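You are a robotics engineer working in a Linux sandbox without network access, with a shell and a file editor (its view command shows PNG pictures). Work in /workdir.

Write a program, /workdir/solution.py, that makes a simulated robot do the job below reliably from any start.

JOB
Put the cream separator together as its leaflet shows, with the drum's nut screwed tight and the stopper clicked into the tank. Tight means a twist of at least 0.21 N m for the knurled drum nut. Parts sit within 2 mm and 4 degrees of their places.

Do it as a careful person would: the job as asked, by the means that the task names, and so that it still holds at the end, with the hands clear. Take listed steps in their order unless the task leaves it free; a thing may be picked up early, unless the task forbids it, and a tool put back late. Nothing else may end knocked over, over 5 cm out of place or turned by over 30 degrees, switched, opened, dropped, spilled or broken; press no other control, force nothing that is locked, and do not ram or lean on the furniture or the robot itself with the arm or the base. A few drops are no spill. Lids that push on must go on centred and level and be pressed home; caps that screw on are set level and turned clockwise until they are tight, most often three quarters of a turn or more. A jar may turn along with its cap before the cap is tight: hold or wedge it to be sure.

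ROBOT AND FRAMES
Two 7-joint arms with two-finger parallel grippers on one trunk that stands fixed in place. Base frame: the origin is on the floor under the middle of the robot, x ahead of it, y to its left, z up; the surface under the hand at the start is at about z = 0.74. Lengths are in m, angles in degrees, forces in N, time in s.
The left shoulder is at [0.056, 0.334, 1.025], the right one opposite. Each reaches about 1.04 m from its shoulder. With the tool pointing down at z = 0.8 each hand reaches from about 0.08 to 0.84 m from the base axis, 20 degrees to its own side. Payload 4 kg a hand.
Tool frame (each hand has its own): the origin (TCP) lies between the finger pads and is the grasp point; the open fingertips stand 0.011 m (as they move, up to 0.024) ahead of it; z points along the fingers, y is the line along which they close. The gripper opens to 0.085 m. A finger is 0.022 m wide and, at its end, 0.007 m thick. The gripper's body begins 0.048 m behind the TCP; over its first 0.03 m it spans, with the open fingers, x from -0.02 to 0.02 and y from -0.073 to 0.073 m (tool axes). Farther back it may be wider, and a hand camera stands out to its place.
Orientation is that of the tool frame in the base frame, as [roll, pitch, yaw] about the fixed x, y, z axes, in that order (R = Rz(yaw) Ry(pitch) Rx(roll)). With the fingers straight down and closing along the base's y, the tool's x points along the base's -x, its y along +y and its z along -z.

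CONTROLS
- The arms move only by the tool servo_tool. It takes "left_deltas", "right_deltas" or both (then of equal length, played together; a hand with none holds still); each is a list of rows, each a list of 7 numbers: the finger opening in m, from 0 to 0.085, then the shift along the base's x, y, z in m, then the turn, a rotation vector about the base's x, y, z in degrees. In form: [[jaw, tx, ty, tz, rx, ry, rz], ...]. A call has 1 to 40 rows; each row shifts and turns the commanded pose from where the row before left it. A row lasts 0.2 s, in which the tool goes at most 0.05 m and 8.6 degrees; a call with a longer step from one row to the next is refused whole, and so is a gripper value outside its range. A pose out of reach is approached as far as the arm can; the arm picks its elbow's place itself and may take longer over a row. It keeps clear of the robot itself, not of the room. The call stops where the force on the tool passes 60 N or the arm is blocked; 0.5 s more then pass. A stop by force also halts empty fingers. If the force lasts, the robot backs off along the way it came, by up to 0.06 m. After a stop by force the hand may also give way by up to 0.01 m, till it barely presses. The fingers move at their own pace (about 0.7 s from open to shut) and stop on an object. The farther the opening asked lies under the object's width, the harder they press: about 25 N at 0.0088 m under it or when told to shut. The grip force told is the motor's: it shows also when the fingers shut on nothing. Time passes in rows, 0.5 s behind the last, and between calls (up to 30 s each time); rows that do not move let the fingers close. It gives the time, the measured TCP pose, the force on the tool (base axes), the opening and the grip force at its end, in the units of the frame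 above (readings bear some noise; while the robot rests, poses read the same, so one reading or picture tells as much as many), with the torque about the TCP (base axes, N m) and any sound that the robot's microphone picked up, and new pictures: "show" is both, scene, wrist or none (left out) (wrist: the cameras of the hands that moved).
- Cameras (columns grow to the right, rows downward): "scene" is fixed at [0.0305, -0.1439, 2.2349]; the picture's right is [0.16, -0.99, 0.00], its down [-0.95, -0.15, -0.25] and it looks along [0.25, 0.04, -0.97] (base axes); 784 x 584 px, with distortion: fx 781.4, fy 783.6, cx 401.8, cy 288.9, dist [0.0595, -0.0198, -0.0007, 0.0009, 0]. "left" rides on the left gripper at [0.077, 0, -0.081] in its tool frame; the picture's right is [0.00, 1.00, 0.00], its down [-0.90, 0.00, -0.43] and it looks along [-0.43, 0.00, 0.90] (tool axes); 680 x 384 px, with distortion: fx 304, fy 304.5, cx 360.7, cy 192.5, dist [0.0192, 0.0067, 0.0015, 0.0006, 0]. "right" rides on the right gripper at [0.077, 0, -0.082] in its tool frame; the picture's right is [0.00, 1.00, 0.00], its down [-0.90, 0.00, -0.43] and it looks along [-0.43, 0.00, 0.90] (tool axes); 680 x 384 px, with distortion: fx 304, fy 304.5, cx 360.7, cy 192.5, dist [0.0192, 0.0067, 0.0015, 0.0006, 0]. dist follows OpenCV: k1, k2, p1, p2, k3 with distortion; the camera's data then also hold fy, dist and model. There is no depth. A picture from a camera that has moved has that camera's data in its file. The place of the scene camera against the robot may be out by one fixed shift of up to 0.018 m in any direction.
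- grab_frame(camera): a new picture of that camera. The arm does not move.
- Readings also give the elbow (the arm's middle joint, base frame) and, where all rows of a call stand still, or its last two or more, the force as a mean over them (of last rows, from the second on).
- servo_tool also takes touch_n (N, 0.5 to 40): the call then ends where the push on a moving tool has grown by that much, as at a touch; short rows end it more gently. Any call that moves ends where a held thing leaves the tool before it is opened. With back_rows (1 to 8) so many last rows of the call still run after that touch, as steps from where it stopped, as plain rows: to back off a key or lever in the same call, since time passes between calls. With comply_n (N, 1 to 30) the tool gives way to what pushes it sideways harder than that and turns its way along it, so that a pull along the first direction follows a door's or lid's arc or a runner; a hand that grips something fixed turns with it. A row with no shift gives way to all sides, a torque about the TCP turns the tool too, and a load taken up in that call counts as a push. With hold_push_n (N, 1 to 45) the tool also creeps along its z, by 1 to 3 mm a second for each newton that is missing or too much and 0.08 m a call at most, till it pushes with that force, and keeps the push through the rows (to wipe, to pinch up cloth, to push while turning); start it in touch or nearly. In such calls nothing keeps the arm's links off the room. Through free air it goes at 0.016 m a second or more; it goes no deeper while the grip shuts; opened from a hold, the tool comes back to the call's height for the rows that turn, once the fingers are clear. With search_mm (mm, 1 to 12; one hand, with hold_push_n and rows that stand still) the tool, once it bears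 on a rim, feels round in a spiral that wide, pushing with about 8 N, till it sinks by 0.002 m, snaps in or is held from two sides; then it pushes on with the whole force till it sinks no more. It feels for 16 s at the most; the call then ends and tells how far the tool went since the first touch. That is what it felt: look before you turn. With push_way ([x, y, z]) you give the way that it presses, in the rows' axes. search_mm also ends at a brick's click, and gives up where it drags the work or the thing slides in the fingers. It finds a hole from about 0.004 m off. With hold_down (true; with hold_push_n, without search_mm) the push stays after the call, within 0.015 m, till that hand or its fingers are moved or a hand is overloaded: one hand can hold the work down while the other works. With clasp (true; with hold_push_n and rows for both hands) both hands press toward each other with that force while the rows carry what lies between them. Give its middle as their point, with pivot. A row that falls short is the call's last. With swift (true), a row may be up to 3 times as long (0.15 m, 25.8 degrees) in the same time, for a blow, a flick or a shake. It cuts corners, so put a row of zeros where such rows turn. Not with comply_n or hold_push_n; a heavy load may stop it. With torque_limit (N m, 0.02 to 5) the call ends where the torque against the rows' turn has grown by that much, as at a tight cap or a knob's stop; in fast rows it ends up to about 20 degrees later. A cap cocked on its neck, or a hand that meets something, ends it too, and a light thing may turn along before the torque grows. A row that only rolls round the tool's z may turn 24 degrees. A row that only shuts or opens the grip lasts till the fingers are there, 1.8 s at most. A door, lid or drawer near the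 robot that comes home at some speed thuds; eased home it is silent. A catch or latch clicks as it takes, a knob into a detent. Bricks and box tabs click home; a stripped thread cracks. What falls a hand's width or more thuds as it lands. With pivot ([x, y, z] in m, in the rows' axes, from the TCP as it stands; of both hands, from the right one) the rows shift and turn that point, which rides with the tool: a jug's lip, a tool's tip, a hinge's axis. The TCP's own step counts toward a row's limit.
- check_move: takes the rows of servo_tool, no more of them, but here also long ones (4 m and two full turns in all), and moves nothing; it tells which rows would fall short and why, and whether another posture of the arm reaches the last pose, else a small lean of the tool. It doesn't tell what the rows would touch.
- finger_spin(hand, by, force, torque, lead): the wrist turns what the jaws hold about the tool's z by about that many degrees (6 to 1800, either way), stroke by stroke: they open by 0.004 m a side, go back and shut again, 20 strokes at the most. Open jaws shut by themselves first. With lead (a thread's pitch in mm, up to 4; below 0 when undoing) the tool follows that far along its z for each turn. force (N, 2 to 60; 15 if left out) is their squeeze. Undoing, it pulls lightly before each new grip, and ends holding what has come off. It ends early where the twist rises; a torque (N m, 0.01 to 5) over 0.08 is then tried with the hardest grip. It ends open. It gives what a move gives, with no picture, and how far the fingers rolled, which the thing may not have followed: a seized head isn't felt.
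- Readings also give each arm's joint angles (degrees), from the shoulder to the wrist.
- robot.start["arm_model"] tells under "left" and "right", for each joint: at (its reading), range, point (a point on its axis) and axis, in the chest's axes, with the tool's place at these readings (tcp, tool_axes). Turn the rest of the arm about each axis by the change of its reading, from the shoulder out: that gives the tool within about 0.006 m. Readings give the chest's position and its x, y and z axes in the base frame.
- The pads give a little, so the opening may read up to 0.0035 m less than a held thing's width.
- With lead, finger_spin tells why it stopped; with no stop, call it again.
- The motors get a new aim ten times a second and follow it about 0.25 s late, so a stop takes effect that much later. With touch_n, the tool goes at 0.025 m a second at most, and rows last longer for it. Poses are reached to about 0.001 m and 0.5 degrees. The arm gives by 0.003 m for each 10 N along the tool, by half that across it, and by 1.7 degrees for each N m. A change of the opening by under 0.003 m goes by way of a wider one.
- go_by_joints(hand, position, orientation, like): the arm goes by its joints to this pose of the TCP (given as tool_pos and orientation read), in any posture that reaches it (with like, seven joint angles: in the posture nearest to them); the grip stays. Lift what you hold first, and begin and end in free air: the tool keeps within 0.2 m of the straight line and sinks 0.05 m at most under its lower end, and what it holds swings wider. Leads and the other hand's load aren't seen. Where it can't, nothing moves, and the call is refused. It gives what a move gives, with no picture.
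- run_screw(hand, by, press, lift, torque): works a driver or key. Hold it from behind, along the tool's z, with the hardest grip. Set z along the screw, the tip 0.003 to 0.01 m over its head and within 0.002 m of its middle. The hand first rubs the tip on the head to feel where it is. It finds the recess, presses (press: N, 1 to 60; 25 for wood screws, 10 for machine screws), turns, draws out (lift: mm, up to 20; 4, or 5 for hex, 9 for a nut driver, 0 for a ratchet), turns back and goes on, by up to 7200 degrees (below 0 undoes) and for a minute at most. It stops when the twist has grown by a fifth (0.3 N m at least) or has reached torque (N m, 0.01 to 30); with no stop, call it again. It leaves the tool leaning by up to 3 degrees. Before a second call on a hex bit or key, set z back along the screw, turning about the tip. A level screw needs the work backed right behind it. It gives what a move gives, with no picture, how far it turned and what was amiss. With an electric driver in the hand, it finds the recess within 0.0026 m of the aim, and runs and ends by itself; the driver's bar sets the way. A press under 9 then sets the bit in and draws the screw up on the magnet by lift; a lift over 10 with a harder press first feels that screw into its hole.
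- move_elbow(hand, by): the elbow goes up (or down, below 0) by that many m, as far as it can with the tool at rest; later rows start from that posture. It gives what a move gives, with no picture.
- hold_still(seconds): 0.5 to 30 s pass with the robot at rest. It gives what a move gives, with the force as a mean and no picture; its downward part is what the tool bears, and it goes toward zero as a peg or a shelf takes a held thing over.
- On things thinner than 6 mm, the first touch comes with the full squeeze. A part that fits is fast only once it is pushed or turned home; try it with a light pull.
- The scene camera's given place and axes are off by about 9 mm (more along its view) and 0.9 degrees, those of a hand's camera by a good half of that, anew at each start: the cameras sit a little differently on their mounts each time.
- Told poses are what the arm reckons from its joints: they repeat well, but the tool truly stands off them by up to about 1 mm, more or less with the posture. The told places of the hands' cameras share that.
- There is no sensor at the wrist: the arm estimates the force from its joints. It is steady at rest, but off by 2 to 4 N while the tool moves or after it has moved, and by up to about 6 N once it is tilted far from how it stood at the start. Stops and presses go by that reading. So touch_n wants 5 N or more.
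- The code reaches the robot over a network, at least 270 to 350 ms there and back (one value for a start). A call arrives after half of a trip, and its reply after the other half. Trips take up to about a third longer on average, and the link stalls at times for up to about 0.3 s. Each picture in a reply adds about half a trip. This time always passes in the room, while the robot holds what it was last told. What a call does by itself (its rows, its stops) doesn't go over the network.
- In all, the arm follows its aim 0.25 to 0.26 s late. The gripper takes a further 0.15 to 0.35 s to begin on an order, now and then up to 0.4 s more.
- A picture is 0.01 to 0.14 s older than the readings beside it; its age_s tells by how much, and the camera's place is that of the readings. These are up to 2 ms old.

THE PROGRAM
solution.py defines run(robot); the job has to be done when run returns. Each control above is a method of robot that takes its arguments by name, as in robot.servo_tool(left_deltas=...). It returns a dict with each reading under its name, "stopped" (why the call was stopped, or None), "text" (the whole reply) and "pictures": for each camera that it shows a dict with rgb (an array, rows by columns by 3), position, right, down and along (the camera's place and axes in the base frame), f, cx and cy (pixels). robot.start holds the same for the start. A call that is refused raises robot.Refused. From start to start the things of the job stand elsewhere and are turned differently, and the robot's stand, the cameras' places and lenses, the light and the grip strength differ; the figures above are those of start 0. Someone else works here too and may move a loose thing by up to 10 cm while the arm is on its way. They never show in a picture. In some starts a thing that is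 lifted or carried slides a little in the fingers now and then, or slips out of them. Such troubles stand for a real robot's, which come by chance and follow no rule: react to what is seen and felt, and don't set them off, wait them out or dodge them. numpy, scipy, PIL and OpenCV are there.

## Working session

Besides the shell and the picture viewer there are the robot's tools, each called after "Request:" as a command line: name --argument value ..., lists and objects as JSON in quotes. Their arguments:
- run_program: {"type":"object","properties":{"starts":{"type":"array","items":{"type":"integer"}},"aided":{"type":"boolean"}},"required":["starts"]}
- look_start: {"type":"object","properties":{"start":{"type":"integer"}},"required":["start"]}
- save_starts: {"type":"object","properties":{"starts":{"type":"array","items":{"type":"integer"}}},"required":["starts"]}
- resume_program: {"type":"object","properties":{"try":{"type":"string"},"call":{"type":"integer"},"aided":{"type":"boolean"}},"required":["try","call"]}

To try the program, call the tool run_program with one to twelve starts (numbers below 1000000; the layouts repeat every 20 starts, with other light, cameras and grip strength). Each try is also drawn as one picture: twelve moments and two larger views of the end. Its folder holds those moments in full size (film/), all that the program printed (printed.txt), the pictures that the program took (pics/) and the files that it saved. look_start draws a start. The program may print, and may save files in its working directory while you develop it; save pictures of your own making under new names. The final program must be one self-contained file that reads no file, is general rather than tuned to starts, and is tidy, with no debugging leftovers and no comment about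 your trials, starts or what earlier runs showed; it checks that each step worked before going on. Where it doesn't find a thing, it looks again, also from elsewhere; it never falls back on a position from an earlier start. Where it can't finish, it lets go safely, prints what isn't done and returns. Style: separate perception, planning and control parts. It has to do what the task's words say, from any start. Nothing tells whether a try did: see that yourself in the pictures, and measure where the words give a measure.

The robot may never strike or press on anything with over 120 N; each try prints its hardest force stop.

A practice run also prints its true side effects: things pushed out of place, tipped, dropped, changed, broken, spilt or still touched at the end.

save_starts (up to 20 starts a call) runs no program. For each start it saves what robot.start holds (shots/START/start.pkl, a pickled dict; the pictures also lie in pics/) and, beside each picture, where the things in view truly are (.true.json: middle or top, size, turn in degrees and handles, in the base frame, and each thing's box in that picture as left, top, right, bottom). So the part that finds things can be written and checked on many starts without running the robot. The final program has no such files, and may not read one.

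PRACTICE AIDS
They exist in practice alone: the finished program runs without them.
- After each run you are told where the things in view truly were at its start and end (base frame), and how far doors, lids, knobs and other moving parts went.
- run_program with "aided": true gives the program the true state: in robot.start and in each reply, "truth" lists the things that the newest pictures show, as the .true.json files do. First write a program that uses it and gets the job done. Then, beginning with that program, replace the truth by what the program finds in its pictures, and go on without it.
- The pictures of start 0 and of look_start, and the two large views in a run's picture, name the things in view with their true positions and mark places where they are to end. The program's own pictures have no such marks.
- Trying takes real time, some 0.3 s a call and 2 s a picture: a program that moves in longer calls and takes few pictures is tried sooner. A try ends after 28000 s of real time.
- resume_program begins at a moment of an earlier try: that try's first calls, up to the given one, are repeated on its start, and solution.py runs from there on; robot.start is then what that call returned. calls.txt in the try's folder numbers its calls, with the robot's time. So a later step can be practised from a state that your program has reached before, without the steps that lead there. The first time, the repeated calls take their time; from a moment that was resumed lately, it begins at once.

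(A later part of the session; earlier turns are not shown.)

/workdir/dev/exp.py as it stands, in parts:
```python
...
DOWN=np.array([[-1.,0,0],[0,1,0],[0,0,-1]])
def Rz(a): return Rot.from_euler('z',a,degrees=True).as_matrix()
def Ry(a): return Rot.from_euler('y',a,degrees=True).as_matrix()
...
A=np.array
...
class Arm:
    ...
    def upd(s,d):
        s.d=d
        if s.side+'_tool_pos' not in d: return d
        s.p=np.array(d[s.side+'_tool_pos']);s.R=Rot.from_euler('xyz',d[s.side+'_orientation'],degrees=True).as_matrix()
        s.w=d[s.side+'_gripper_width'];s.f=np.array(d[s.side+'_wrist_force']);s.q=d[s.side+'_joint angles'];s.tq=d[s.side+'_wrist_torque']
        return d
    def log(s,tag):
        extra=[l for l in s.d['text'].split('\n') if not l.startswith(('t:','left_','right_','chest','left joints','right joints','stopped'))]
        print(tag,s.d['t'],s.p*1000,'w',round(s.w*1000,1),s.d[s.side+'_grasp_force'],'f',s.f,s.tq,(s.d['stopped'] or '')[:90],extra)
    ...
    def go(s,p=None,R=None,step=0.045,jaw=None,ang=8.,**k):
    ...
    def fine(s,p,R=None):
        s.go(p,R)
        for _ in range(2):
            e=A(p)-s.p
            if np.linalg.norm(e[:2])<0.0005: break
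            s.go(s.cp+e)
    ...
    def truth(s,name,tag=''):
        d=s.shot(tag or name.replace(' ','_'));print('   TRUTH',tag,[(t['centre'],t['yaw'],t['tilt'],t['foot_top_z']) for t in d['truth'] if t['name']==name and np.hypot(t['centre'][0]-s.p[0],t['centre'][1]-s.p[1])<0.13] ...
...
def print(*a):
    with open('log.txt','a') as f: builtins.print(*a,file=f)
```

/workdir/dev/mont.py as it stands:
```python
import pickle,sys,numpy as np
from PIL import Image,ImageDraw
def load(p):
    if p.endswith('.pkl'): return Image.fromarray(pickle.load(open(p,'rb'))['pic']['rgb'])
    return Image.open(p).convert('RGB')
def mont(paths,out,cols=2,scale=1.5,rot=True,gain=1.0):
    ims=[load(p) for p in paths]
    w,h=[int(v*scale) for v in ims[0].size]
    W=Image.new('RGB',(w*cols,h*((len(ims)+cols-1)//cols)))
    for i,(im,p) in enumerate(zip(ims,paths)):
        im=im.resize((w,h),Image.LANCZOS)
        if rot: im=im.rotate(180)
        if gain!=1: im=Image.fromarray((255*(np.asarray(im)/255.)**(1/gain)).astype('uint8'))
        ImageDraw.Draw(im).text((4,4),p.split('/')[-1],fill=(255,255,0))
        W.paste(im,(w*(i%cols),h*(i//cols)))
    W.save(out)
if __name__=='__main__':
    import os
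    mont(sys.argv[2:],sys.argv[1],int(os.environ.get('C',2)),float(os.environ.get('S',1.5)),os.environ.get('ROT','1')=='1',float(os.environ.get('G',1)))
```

View /workdir/runs/010_start0/film.png

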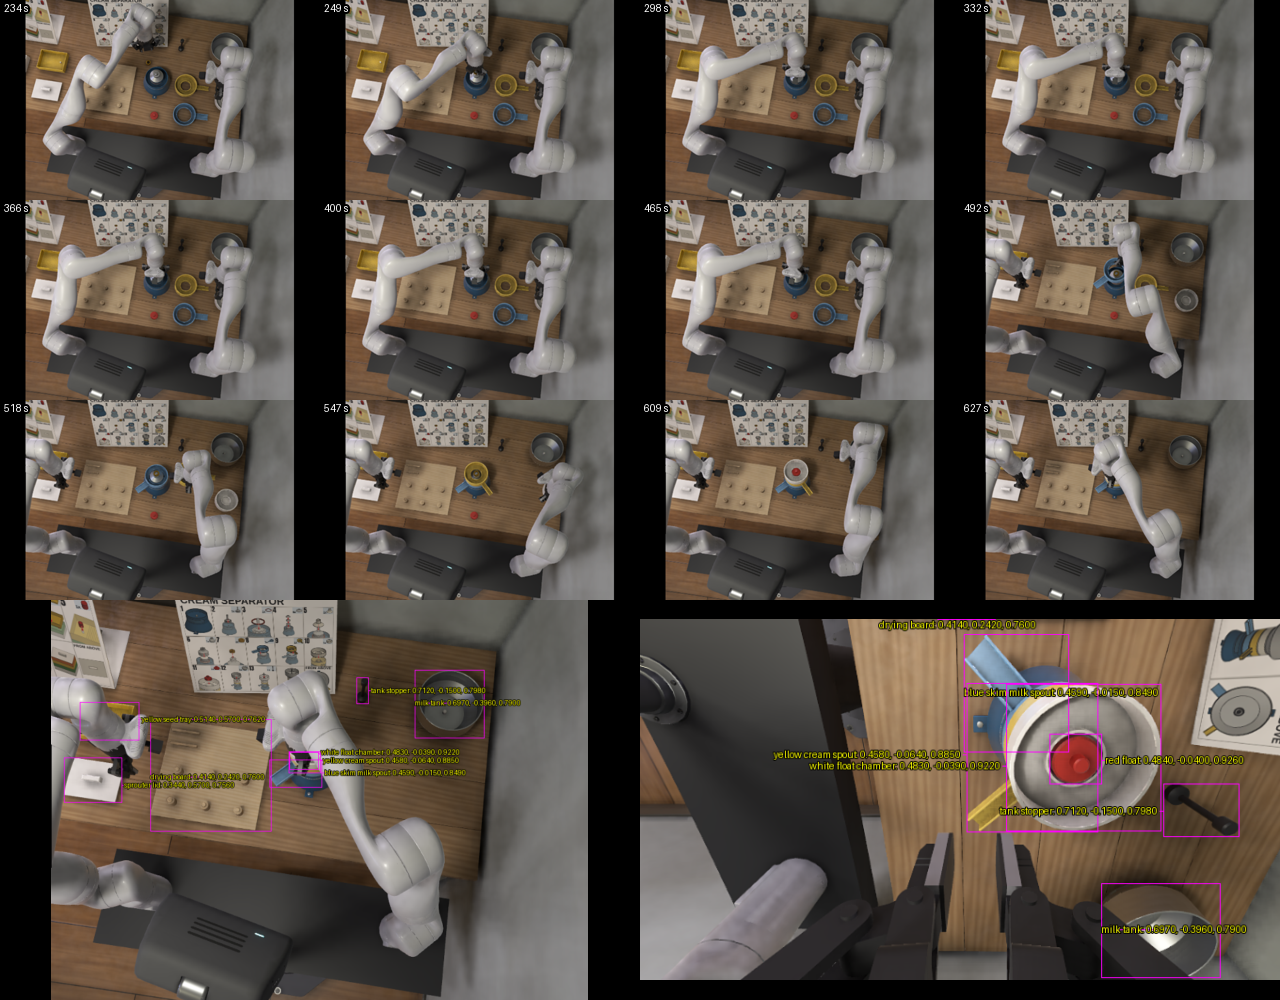

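```bash
cd /workdir && R=runs/010_start0; C=2 S=1.2 G=1.3 python3 dev/mont.py v/m.png $R/tank_pre.pkl $R/tank_grip.pkl $R/tank_held.pkl $R/blue_held.pkl $R/yel_over.pkl $R/cham_over.pkl $R/float_over.pkl $R/nut_done.pkl; tail -32 $R/calls.txt | tr '\n' ';'
```

```text
227 573.0 s servo_tool;228 575.1 s servo_tool;229 576.2 s servo_tool;230 578.4 s servo_tool;231 579.4 s servo_tool;232 580.7 s servo_tool;233 581.7 s servo_tool;234 585.5 s servo_tool;235 586.6 s servo_tool;236 588.3 s servo_tool;237 589.7 s servo_tool;238 590.7 s servo_tool;239 594.3 s servo_tool;240 595.8 s servo_tool;241 597.6 s servo_tool;242 599.1 s servo_tool;243 600.2 s servo_tool;244 601.2 s servo_tool;245 602.9 s servo_tool;246 604.0 s servo_tool;247 605.5 s servo_tool;248 606.5 s servo_tool;249 608.8 s servo_tool;250 609.9 s servo_tool;251 613.2 s servo_tool;252 615.0 s servo_tool;253 616.2 s servo_tool;254 621.5 s servo_tool;255 622.6 s servo_tool;256 624.2 s servo_tool;257 625.5 s servo_tool;258 626.6 s servo_tool;
```

View /workdir/v/m.png

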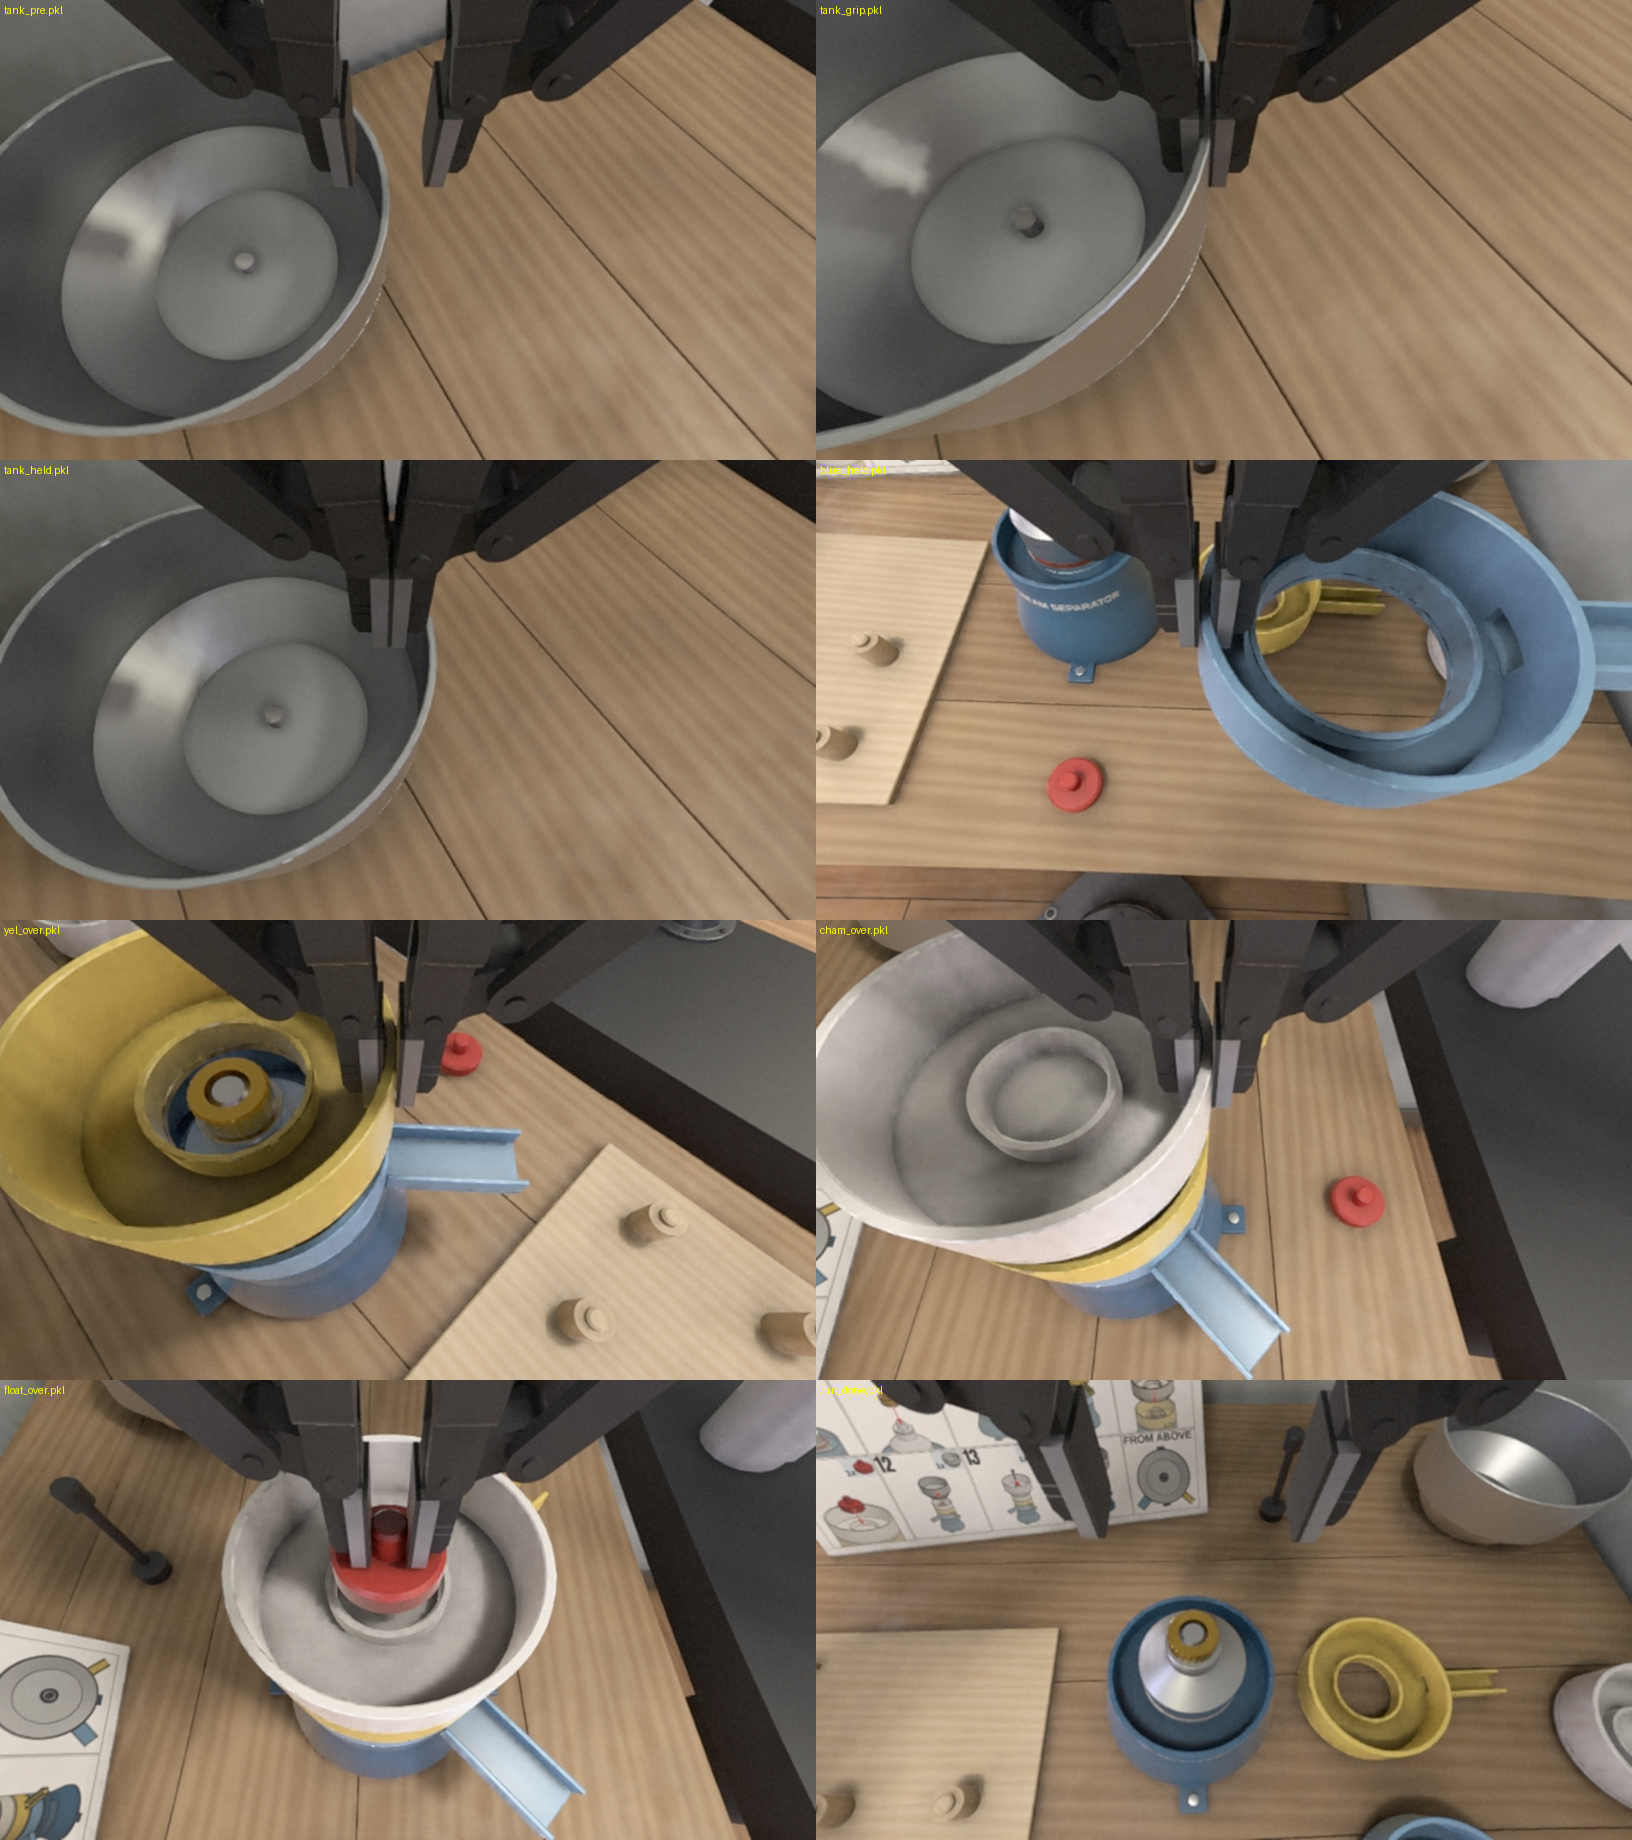

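```bash
cd /workdir
cp dev/exp.py solution.py && cat >> solution.py <<'EOF'
def u(a): return A([np.cos(np.radians(a)),np.sin(np.radians(a)),0])
def run(robot):
    R=Arm(robot,'right');R.jaw=0.025
    c=A([0.715,-0.403,0])
    R.fine(c+0.0885*u(150)+Z*0.826);R.go(jaw=0.0);R.log('tank grip');R.truth('milk tank','tank_grip')
    R.upd(robot.hold_still(seconds=1));R.log('still')
    for i in range(6):
        R.go(R.cp+Z*0.004,step=0.002);R.log('lifted');R.truth('milk tank','tank_held%d'%i)
    R.upd(robot.hold_still(seconds=3));R.log('still');R.truth('milk tank','tank_heldx')
    R.go(R.cp+Z*0.03,step=0.01);R.log('lifted');R.truth('milk tank','tank_heldy')
    R.upd(robot.hold_still(seconds=3));R.log('still');R.truth('milk tank','tank_heldz')
EOF
```

```text
(no output)
```

Request:
resume_program --try "010_start0" --call 243 --aided true

```text
start 0: the program ran to its end; ended at 636 s after 22 calls; force stops 0; side effects: cs tank is still touched; picture: runs/011_start0/film.png
truly, at the start (base frame, m): drum base middle [0.546, 0.146, 0.793], turned 11.0 degrees; red sealing ring middle [0.504, 0.342, 0.761], turned -90.0 degrees; cone disc middle [0.314, 0.337, 0.771], turned -90.0 degrees; cone disc middle [0.314, 0.242, 0.771], turned -90.0 degrees; cone disc middle [0.314, 0.147, 0.771], turned -90.0 degrees; cone disc middle [0.404, 0.337, 0.771], turned -90.0 degrees; cone disc middle [0.404, 0.242, 0.771], turned -90.0 degrees; white parting disc middle [0.404, 0.147, 0.781], turned -90.0 degrees; drum hood middle [0.504, 0.242, 0.777], turned -90.0 degrees; blue skim milk spout middle [0.317, -0.255, 0.761], turned -88.0 degrees; yellow cream spout middle [0.484, -0.242, 0.762], turned -88.0 degrees; white float chamber middle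 [0.431, -0.442, 0.761], turned 99.0 degrees; red float middle [0.289, -0.055, 0.754], turned 82.0 degrees; milk tank middle [0.715, -0.403, 0.79], turned -92.0 degrees; knurled drum nut middle [0.595, 0.029, 0.746], turned 179.0 degrees; tank stopper middle [0.712, -0.15, 0.798], turned -111.0 degrees
truly, at the end (base frame, m): drum base middle [0.484, -0.04, 0.859], turned 83.0 degrees; red sealing ring middle [0.484, -0.04, 0.831], turned -98.0 degrees; drum hood middle [0.484, -0.04, 0.862], turned -99.0 degrees; blue skim milk spout middle [0.459, -0.015, 0.849], turned 135.0 degrees; yellow cream spout middle [0.458, -0.064, 0.885], turned -135.0 degrees; white float chamber middle [0.483, -0.039, 0.922], turned 145.0 degrees; red float middle [0.484, -0.04, 0.926], turned 83.0 degrees; milk tank middle [0.714, -0.403, 0.842], turned -93.0 degrees; knurled drum nut middle [0.484, -0.04, 0.897], turned 107.0 degrees; tank stopper middle [0.712, -0.15, 0.798], turned -111.0 degrees; drying board middle [0.414, 0.242, 0.76], turned -90.0 degrees; sprouter lid middle [0.344, 0.57, 0.756], turned -90.0 degrees; yellow seed tray middle [0.514, 0.57, 0.762], turned -90.0 degrees
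```

```bash
cd /workdir && cat runs/011_start0/log.txt | cut -c1-260
```

```text
tank grip 602.7 [ 638.6 -358.8  825.8] w 1.9 19.1 f [ 0.6 -0.9  1.2] [0.13, -0.08, 0.07]  []
   TRUTH tank_grip [([0.714, -0.404, 0.79], -93.0, 0, [0.74, 0.84])]
still 605.9 [ 638.4 -359.   825.8] w 1.9 19.5 f [ 0.  -0.8  1. ] [0.2, -0.11, 0.19]  []
lifted 607.4 [ 638.1 -359.1  828.5] w 1.9 19.5 f [ 0.1 -1.1 -2.4] [0.12, 0.1, -0.03]  []
   TRUTH tank_held0 [([0.713, -0.404, 0.791], -93.0, 1, [0.739, 0.844])]
lifted 610.1 [ 638.4 -359.2  832.1] w 1.9 19.3 f [ 0.1 -1.9 -3. ] [0.21, 0.08, -0.11]  []
   TRUTH tank_held1 [([0.713, -0.404, 0.795], -93.0, 1, [0.743, 0.847])]
lifted 612.9 [ 638.2 -358.8  836.6] w 1.9 18.8 f [ 0.7 -2.1 -2.6] [0.48, 0.35, 0.02]  []
   TRUTH tank_held2 [([0.713, -0.404, 0.799], -93.0, 1, [0.746, 0.851])]
lifted 615.6 [ 638.1 -358.6  840.3] w 1.9 19.8 f [ 0.5 -1.2 -2.6] [0.12, 0.02, 0.01]  []
   TRUTH tank_held3 [([0.713, -0.403, 0.803], -93.0, 1, [0.75, 0.855])]
lifted 618.4 [ 638.2 -359.3  844.5] w 1.9 19.4 f [ 0.9 -0.6 -2.7] [0.17, 0.13, -0.08]  []
   TRUTH tank_held4 [([0.713, -0.404, 0.807], -93.0, 1, [0.754, 0.859])]
lifted 621.2 [ 638.5 -358.9  848. ] w 1.9 19.4 f [ 0.4 -0.8 -3.1] [0.09, -0.01, -0.05]  []
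   TRUTH tank_held5 [([0.713, -0.404, 0.811], -93.0, 1, [0.759, 0.863])]
still 626.3 [ 638.3 -358.9  848.2] w 1.9 19.0 f [ 0.5 -0.7 -3. ] [0.13, 0.07, 0.11]  []
   TRUTH tank_heldx [([0.713, -0.404, 0.811], -93.0, 1, [0.758, 0.863])]
lifted 629.2 [ 638.8 -358.4  878.6] w 1.9 19.1 f [-0.3 -0.7 -3.5] [0.3, -0.14, 0.16]  []
   TRUTH tank_heldy [([0.714, -0.403, 0.842], -93.0, 1, [0.79, 0.894])]
still 634.5 [ 638.7 -358.4  878.8] w 1.9 19.5 f [-0.4 -0.5 -3.5] [0.33, -0.27, 0.04]  []
   TRUTH tank_heldz [([0.714, -0.403, 0.842], -93.0, 1, [0.79, 0.893])]
```

```bash
cd /workdir
cp dev/exp.py solution.py && cat >> solution.py <<'EOF'
def u(a): return A([np.cos(np.radians(a)),np.sin(np.radians(a)),0])
def run(robot):
    R=Arm(robot,'right');R.jaw=0.025
    c=A([0.715,-0.403,0])
    R.fine(c+0.0885*u(150)+Z*0.826);R.go(jaw=0.0);R.log('tank grip');R.truth('milk tank','tank_grip')
    R.go(R.cp+Z*0.05,step=0.012);R.log('lifted');R.truth('milk tank','tank_held')
    R.go(A([0.5,-0.3,1.07]),Rz(-90)@DOWN,step=0.025);R.log('carried');R.truth('milk tank','tank_held2')
    R.go(H+0.0885*u(180)+Z*1.07,Rz(-90)@DOWN,step=0.025);R.fine(H+0.0885*u(180)+Z*1.045);R.truth('milk tank','tank_over')
    R.go(R.cp-Z*0.04,step=0.002,touch_n=6);R.log('touch');R.truth('milk tank','tank_touch')
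    R.go(jaw=0.02);R.go(R.cp+Z*0.07);R.truth('milk tank','tank_placed')
    c=A([0.712,-0.150,0])
    Rt=Rz(20)@Ry(-35)@DOWN
    R.go([0.5,-0.25,1.15],Rz(-20)@Ry(-35)@DOWN,jaw=0.05)
    zt=Rt[:,2]
    g=c+Z*0.847-zt*0.006
    R.go(g-zt*0.05+Z*0.05,Rt);R.truth('tank stopper','stop_pre');R.fine(g);R.truth('tank stopper','stop_at');R.go(jaw=0.0);R.log('stop grip');R.truth('tank stopper','stop_grip')
    R.go(R.cp+Z*0.05,step=0.012);R.truth('tank stopper','stop_held')
    R.go([0.62,-0.2,1.17],step=0.03);R.truth('tank stopper','stop_held2')
    g=H+Z*1.17-zt*0.006
    R.go(g,step=0.03);R.truth('tank stopper','stop_over0')
    R.fine(g-Z*0.095);R.truth('tank stopper','stop_over')
    R.go(R.cp-Z*0.025,step=0.002,touch_n=6);R.log('touch');R.truth('tank stopper','stop_touch')
    for i in range(8):
        R.go(R.cp-Z*0.002,step=0.001);R.upd(robot.hold_still(seconds=0.5));R.log('push');R.truth('tank stopper','stop_push%d'%i)
        if R.f[2]>30: break
EOF
```

```text
(no output)
```

Request:
resume_program --try "010_start0" --call 243 --aided true

```text
start 0: the program ran to its end; ended at 698 s after 62 calls; force stops 0; side effects: cs stopper is still touched; picture: runs/012_start0/film.png
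truly, at the start (base frame, m): drum base middle [0.546, 0.146, 0.793], turned 11.0 degrees; red sealing ring middle [0.504, 0.342, 0.761], turned -90.0 degrees; cone disc middle [0.314, 0.337, 0.771], turned -90.0 degrees; cone disc middle [0.314, 0.242, 0.771], turned -90.0 degrees; cone disc middle [0.314, 0.147, 0.771], turned -90.0 degrees; cone disc middle [0.404, 0.337, 0.771], turned -90.0 degrees; cone disc middle [0.404, 0.242, 0.771], turned -90.0 degrees; white parting disc middle [0.404, 0.147, 0.781], turned -90.0 degrees; drum hood middle [0.504, 0.242, 0.777], turned -90.0 degrees; blue skim milk spout middle [0.317, -0.255, 0.761], turned -88.0 degrees; yellow cream spout middle [0.484, -0.242, 0.762], turned -88.0 degrees; white float chamber middle [0.431, -0.442, 0.761], turned 99.0 degrees; red float middle [0.289, -0.055, 0.754], turned 82.0 degrees; milk tank middle [0.715, -0.403, 0.79], turned -92.0 degrees; knurled drum nut middle [0.595, 0.029, 0.746], turned 179.0 degrees; tank stopper middle [0.712, -0.15, 0.798], turned -111.0 degrees
truly, at the end (base frame, m): blue skim milk spout middle [0.459, -0.014, 0.849], turned 135.0 degrees; yellow cream spout middle [0.458, -0.064, 0.885], turned -135.0 degrees; milk tank middle [0.484, -0.039, 0.987], turned -63.0 degrees; tank stopper middle [0.484, -0.039, 1.007], turned -111.0 degrees; drying board middle [0.414, 0.242, 0.76], turned -90.0 degrees; sprouter lid middle [0.344, 0.57, 0.756], turned -90.0 degrees; yellow seed tray middle [0.514, 0.57, 0.762], turned -90.0 degrees; separator leaflet middle [0.777, 0.153, 0.873], turned -82.0 degrees
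```

```bash
cd /workdir && cat $(ls -d runs/0*_start0 | tail -1)/log.txt | cut -c1-260
```

```text
tank grip 602.7 [ 638.2 -358.5  825.6] w 1.9 19.1 f [ 0.3 -1.1  1.6] [0.17, -0.13, 0.03]  []
   TRUTH tank_grip [([0.714, -0.403, 0.79], -93.0, 0, [0.74, 0.84])]
lifted 605.9 [ 637.9 -358.7  875.7] w 1.9 19.5 f [ 0.8 -0.4 -3.6] [0.06, 0.3, -0.03]  []
   TRUTH tank_held [([0.713, -0.404, 0.839], -93.0, 1, [0.787, 0.89])]
carried 610.3 [ 500.3 -300.  1069.2] w 1.9 19.4 f [ 0.5 -0.7 -2.3] [0.12, 0.09, -0.11]  []
   TRUTH tank_held2 [([0.588, -0.302, 1.033], -63.0, 1, [0.982, 1.084])]
   TRUTH tank_over [([0.482, -0.041, 1.008], -63.0, 1, [0.957, 1.06])]
touch 623.3 [ 395.3  -39.4 1023.2] w 1.9 19.5 f [ 0.3 -0.9 -0.6] [-0.15, -0.1, 0.06] stopped in row 15 (right hand): the force on the tool changed by as much as was asked; the []
   TRUTH tank_touch [([0.483, -0.041, 0.987], -63.0, 0, [0.937, 1.037])]
   TRUTH tank_placed [([0.483, -0.041, 0.987], -63.0, 0, [0.937, 1.037])]
   TRUTH stop_pre [([0.712, -0.15, 0.798], -111.0, 0, [0.74, 0.857])]
   TRUTH stop_at [([0.712, -0.15, 0.798], -111.0, 0, [0.74, 0.857])]
stop grip 641.9 [ 709.5 -151.7  852.3] w 19.8 25.0 f [1.  0.9 1.2] [0.03, -0.07, -0.25]  []
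   TRUTH stop_grip [([0.712, -0.15, 0.799], -111.0, 0, [0.74, 0.857])]
   TRUTH stop_held [([0.712, -0.15, 0.848], -111.0, 0, [0.789, 0.907])]
   TRUTH stop_held2 [([0.624, -0.199, 1.116], -111.0, 0, [1.058, 1.175])]
   TRUTH stop_over0 [([0.485, -0.04, 1.121], -111.0, 0, [1.062, 1.18])]
   TRUTH stop_over [([0.483, -0.04, 1.026], -111.0, 0, [0.967, 1.084])]
touch 662.8 [ 480.8  -41.8 1060.3] w 19.8 24.7 f [0.5 0.2 2.4] [-0.14, 0.04, -0.01] stopped in row 13 (right hand): the force on the tool changed by as much as was asked; the ['heard: snap']
   TRUTH stop_touch [([0.483, -0.04, 1.007], -111.0, 0, [0.948, 1.065])]
push 667.1 [ 480.8  -41.7 1060.3] w 19.8 24.6 f [-0.2 -0.2  5.3] [-0.1, -0.02, -0.11]  []
   TRUTH stop_push0 [([0.483, -0.04, 1.007], -111.0, 0, [0.948, 1.065])]
push 671.3 [ 480.7  -41.6 1060.2] w 19.8 24.8 f [-0.7 -1.   8.4] [-0.13, -0.05, -0.24]  []
   TRUTH stop_push1 [([0.483, -0.04, 1.007], -111.0, 0, [0.948, 1.065])]
push 675.5 [ 480.8  -41.4 1060.2] w 19.8 24.5 f [-1.  -2.3 11.9] [-0.13, 0.02, -0.1]  []
   TRUTH stop_push2 [([0.483, -0.04, 1.007], -111.0, 0, [0.948, 1.065])]
push 679.7 [ 480.7  -41.2 1060.2] w 19.8 25.0 f [-1.7 -3.3 15. ] [-0.15, -0.09, -0.13]  []
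   TRUTH stop_push3 [([0.483, -0.04, 1.007], -111.0, 0, [0.948, 1.065])]
push 683.9 [ 480.8  -41.  1060.2] w 19.8 24.7 f [-2.3 -4.2 17.9] [0.01, -0.17, -0.03]  []
   TRUTH stop_push4 [([0.484, -0.04, 1.007], -111.0, 0, [0.948, 1.065])]
push 688.1 [ 481.   -40.8 1060.1] w 19.8 24.8 f [-2.6 -3.1 20.5] [0.05, -0.23, -0.06]  []
   TRUTH stop_push5 [([0.484, -0.039, 1.007], -111.0, 0, [0.948, 1.065])]
push 692.3 [ 481.   -40.7 1060. ] w 19.8 24.8 f [-1.8 -3.6 23.1] [0.12, -0.38, -0.12]  []
   TRUTH stop_push6 [([0.484, -0.039, 1.007], -111.0, 0, [0.948, 1.065])]
push 696.4 [ 481.2  -40.2 1059.7] w 19.8 25.0 f [-2.7 -4.7 26.2] [0.18, -0.42, -0.21]  []
   TRUTH stop_push7 [([0.484, -0.039, 1.007], -111.0, 0, [0.948, 1.065])]
```

```bash
cd /workdir
R=runs/012_start0; C=2 S=1.1 G=1.3 python3 dev/mont.py v/m.png $R/tank_held2.pkl $R/tank_over.pkl $R/tank_placed.pkl $R/stop_pre.pkl $R/stop_held.pkl $R/stop_over0.pkl $R/stop_over.pkl $R/stop_touch.pkl; python3 -c "
import pickle
s=pickle.load(open('shots/0/start.pkl','rb'));print(s.keys());print(s['arm_model']['left']);print({k:(v if k!='rgb' else v.shape) for k,v in s['pictures']['left'].items()})"
```

```text
dict_keys(['stopped', 'text', 't', 'left_tool_pos', 'left_orientation', 'left_wrist_force', 'left_wrist_torque', 'left_gripper_width', 'left_grasp_force', 'left_joint angles', 'left_elbow', 'right_tool_pos', 'right_orientation', 'right_wrist_force', 'right_wrist_torque', 'right_gripper_width', 'right_grasp_force', 'right_joint angles', 'right_elbow', 'chest position', 'chest axes', 'pictures', 'arm_model'])
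{'at': [-42.92, 26.73, -90.36, 88.66, 26.85, 91.33, 133.22], 'range': [[-175.0, 175.0], [-126.0, 126.0], [-175.0, 175.0], [2.0, 145.0], [-175.0, 175.0], [-117.0, 117.0], [-175.0, 175.0]], 'point': [[0.06, 0.33, -0.1284], [0.0563, 0.3339, 0.0], [0.1213, 0.403, 0.1879], [0.1864, 0.4636, 0.3787], [0.3248, 0.3079, 0.3865], [0.3972, 0.2306, 0.389], [0.3974, 0.2306, 0.2215]], 'axis': [[0.0, 0.0, -1.0], [-0.6809, 0.7323, 0.0], [0.3294, 0.3063, 0.8931], [0.6583, 0.6036, -0.4498], [0.6844, -0.7287, 0.0237], [0.7289, 0.6846, 0.0019], [0.0017, 0.001, -1.0]], 'slides': [False, False, False, False, False, False, False], 'tcp': [0.3976, 0.2308, 0.0795], 'tool_axes': [[-1.0, 0.0002, -0.0017], [0.0002, 1.0, 0.001], [0.0017, 0.001, -1.0]]}
{'position': array([0.3199, 0.2318, 1.1854]), 'right': array([-3.e-04,  1.e+00,  8.e-04]), 'down': array([ 0.9018, -0.    ,  0.4322]), 'along': array([ 4.322e-01,  9.000e-04, -9.018e-01]), 'f': 304.0, 'cx': 360.7, 'cy': 192.5, 'fy': 304.5, 'dist': array([0.0192, 0.0067, 0.0015, 0.0006, 0.    ]), 'model': 'radial', 'age_s': 0.014, 'rgb': (384, 680, 3)}
```

View /workdir/v/m.png

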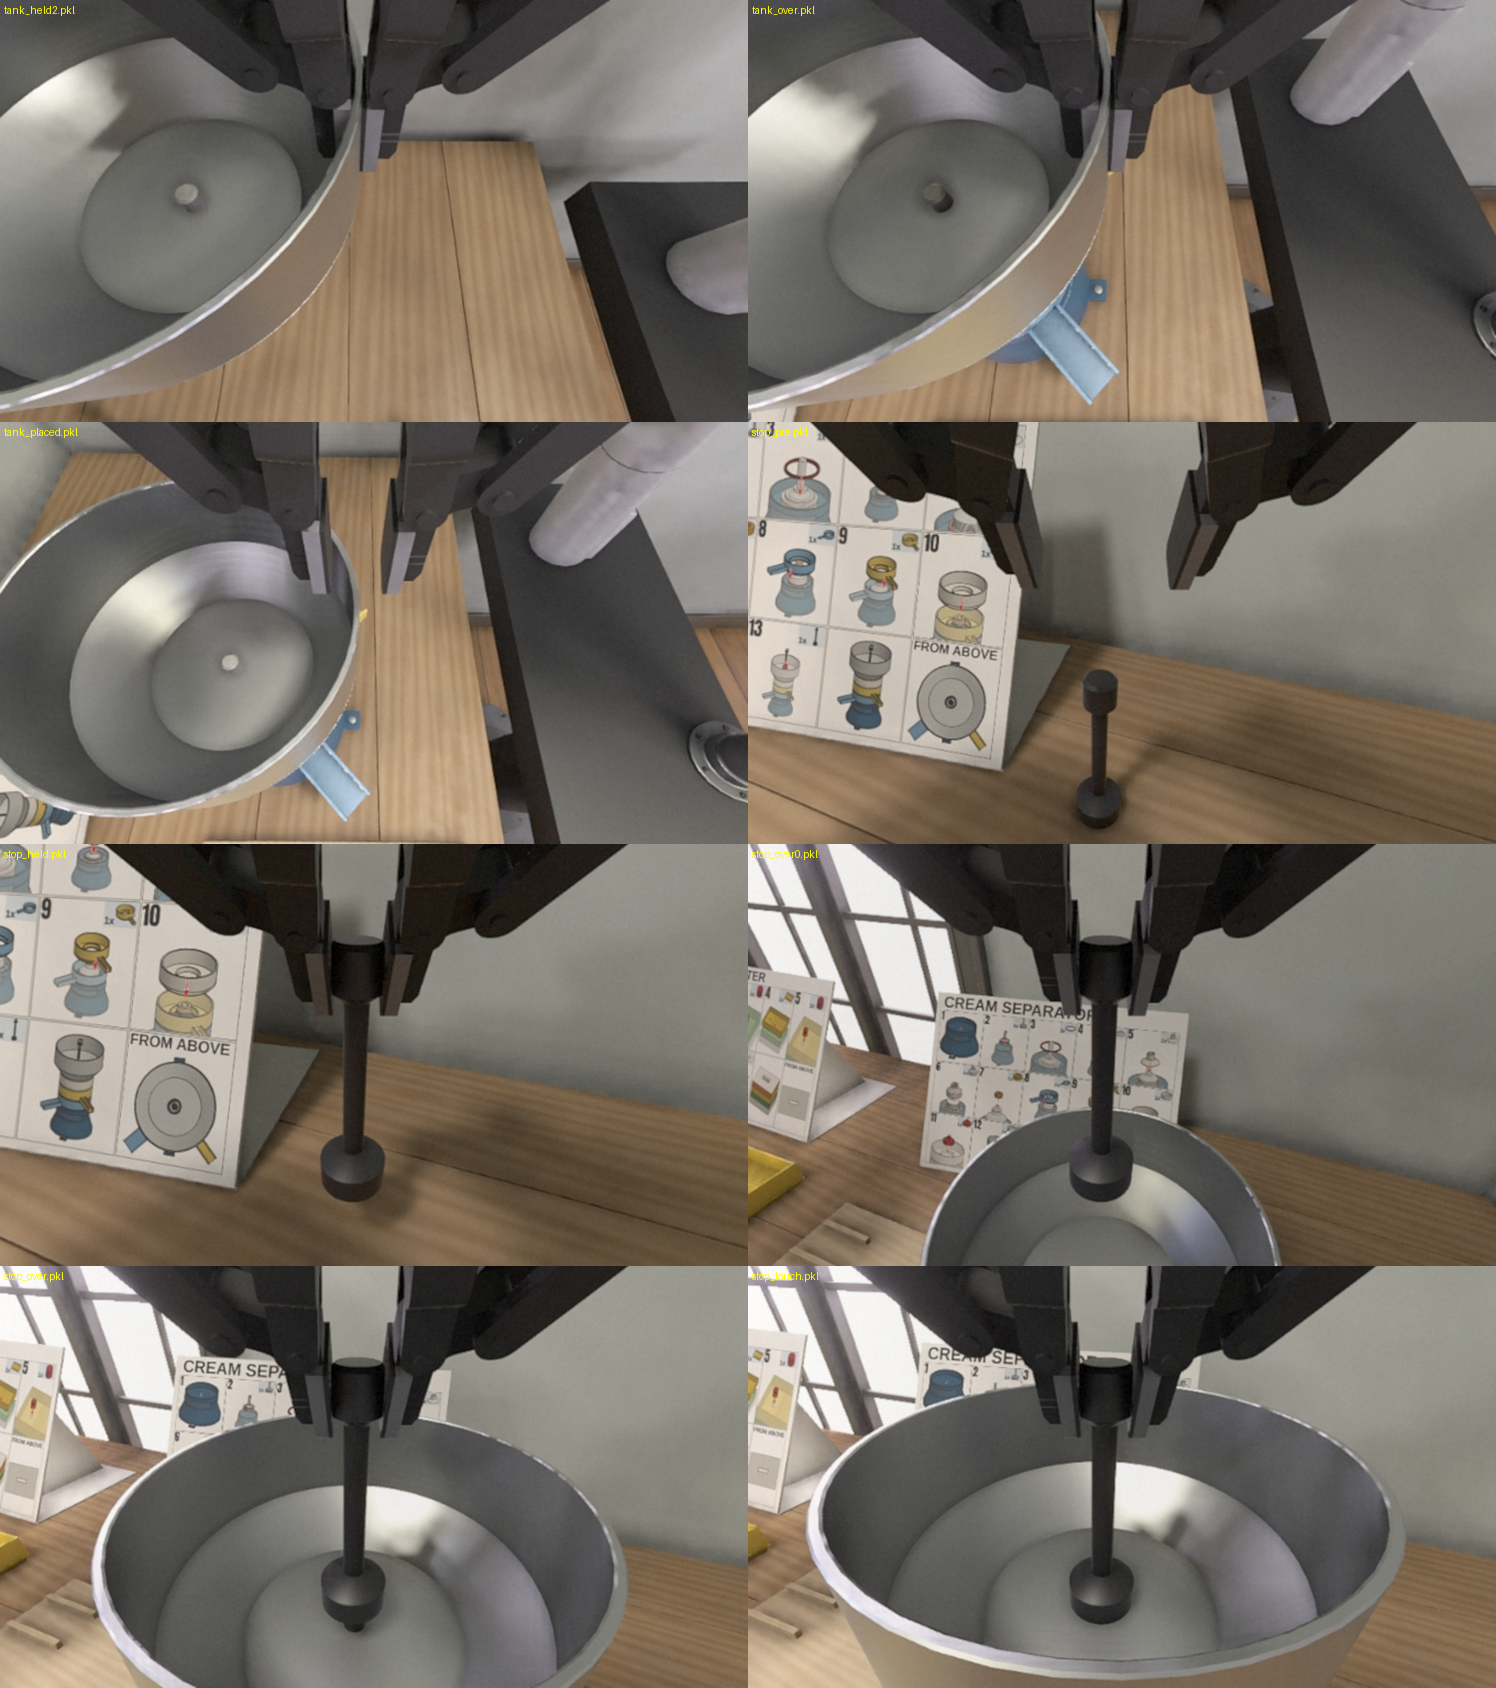

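```bash
cd /workdir && ls shots/3 shots/3/pics; C=4 S=0.68 ROT=0 python3 dev/mont.py v/m.png $(for i in $(seq 0 19); do ls shots/$i/pics/*right.png; done); python3 - <<'EOF'
import json,glob,collections
names=collections.Counter();sizes=collections.defaultdict(set)
for i in range(20):
    seen={}
    for f in glob.glob(f'shots/{i}/**/*.true.json',recursive=True):
        for t in json.load(open(f))['things']:
            seen[(t['name'],tuple(t['centre']))]=t
    for (n,c),t in seen.items(): names[n]+=1;sizes[n].add(tuple(t['size']))
for n in names: print(n,names[n],list(sizes[n])[:4])
EOF
```

```text
shots/3:
pics
start.pkl

shots/3/pics:
000_left.json
000_left.png
000_left.true.json
000_right.json
000_right.png
000_right.true.json
000_scene.json
000_scene.png
000_scene.true.json
drum base 20 [(0.074, 0.074, 0.088)]
red sealing ring 20 [(0.072, 0.072, 0.005)]
cone disc 100 [(0.058, 0.057, 0.014)]
white parting disc 20 [(0.058, 0.057, 0.032)]
drum hood 20 [(0.073, 0.073, 0.057)]
blue skim milk spout 20 [(0.195, 0.124, 0.042)]
yellow cream spout 20 [(0.195, 0.124, 0.045)]
white float chamber 20 [(0.124, 0.124, 0.043)]
red float 20 [(0.044, 0.044, 0.028)]
milk tank 20 [(0.18, 0.18, 0.1)]
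knurled drum nut 20 [(0.03, 0.029, 0.013)]
tank stopper 20 [(0.032, 0.032, 0.117)]
```

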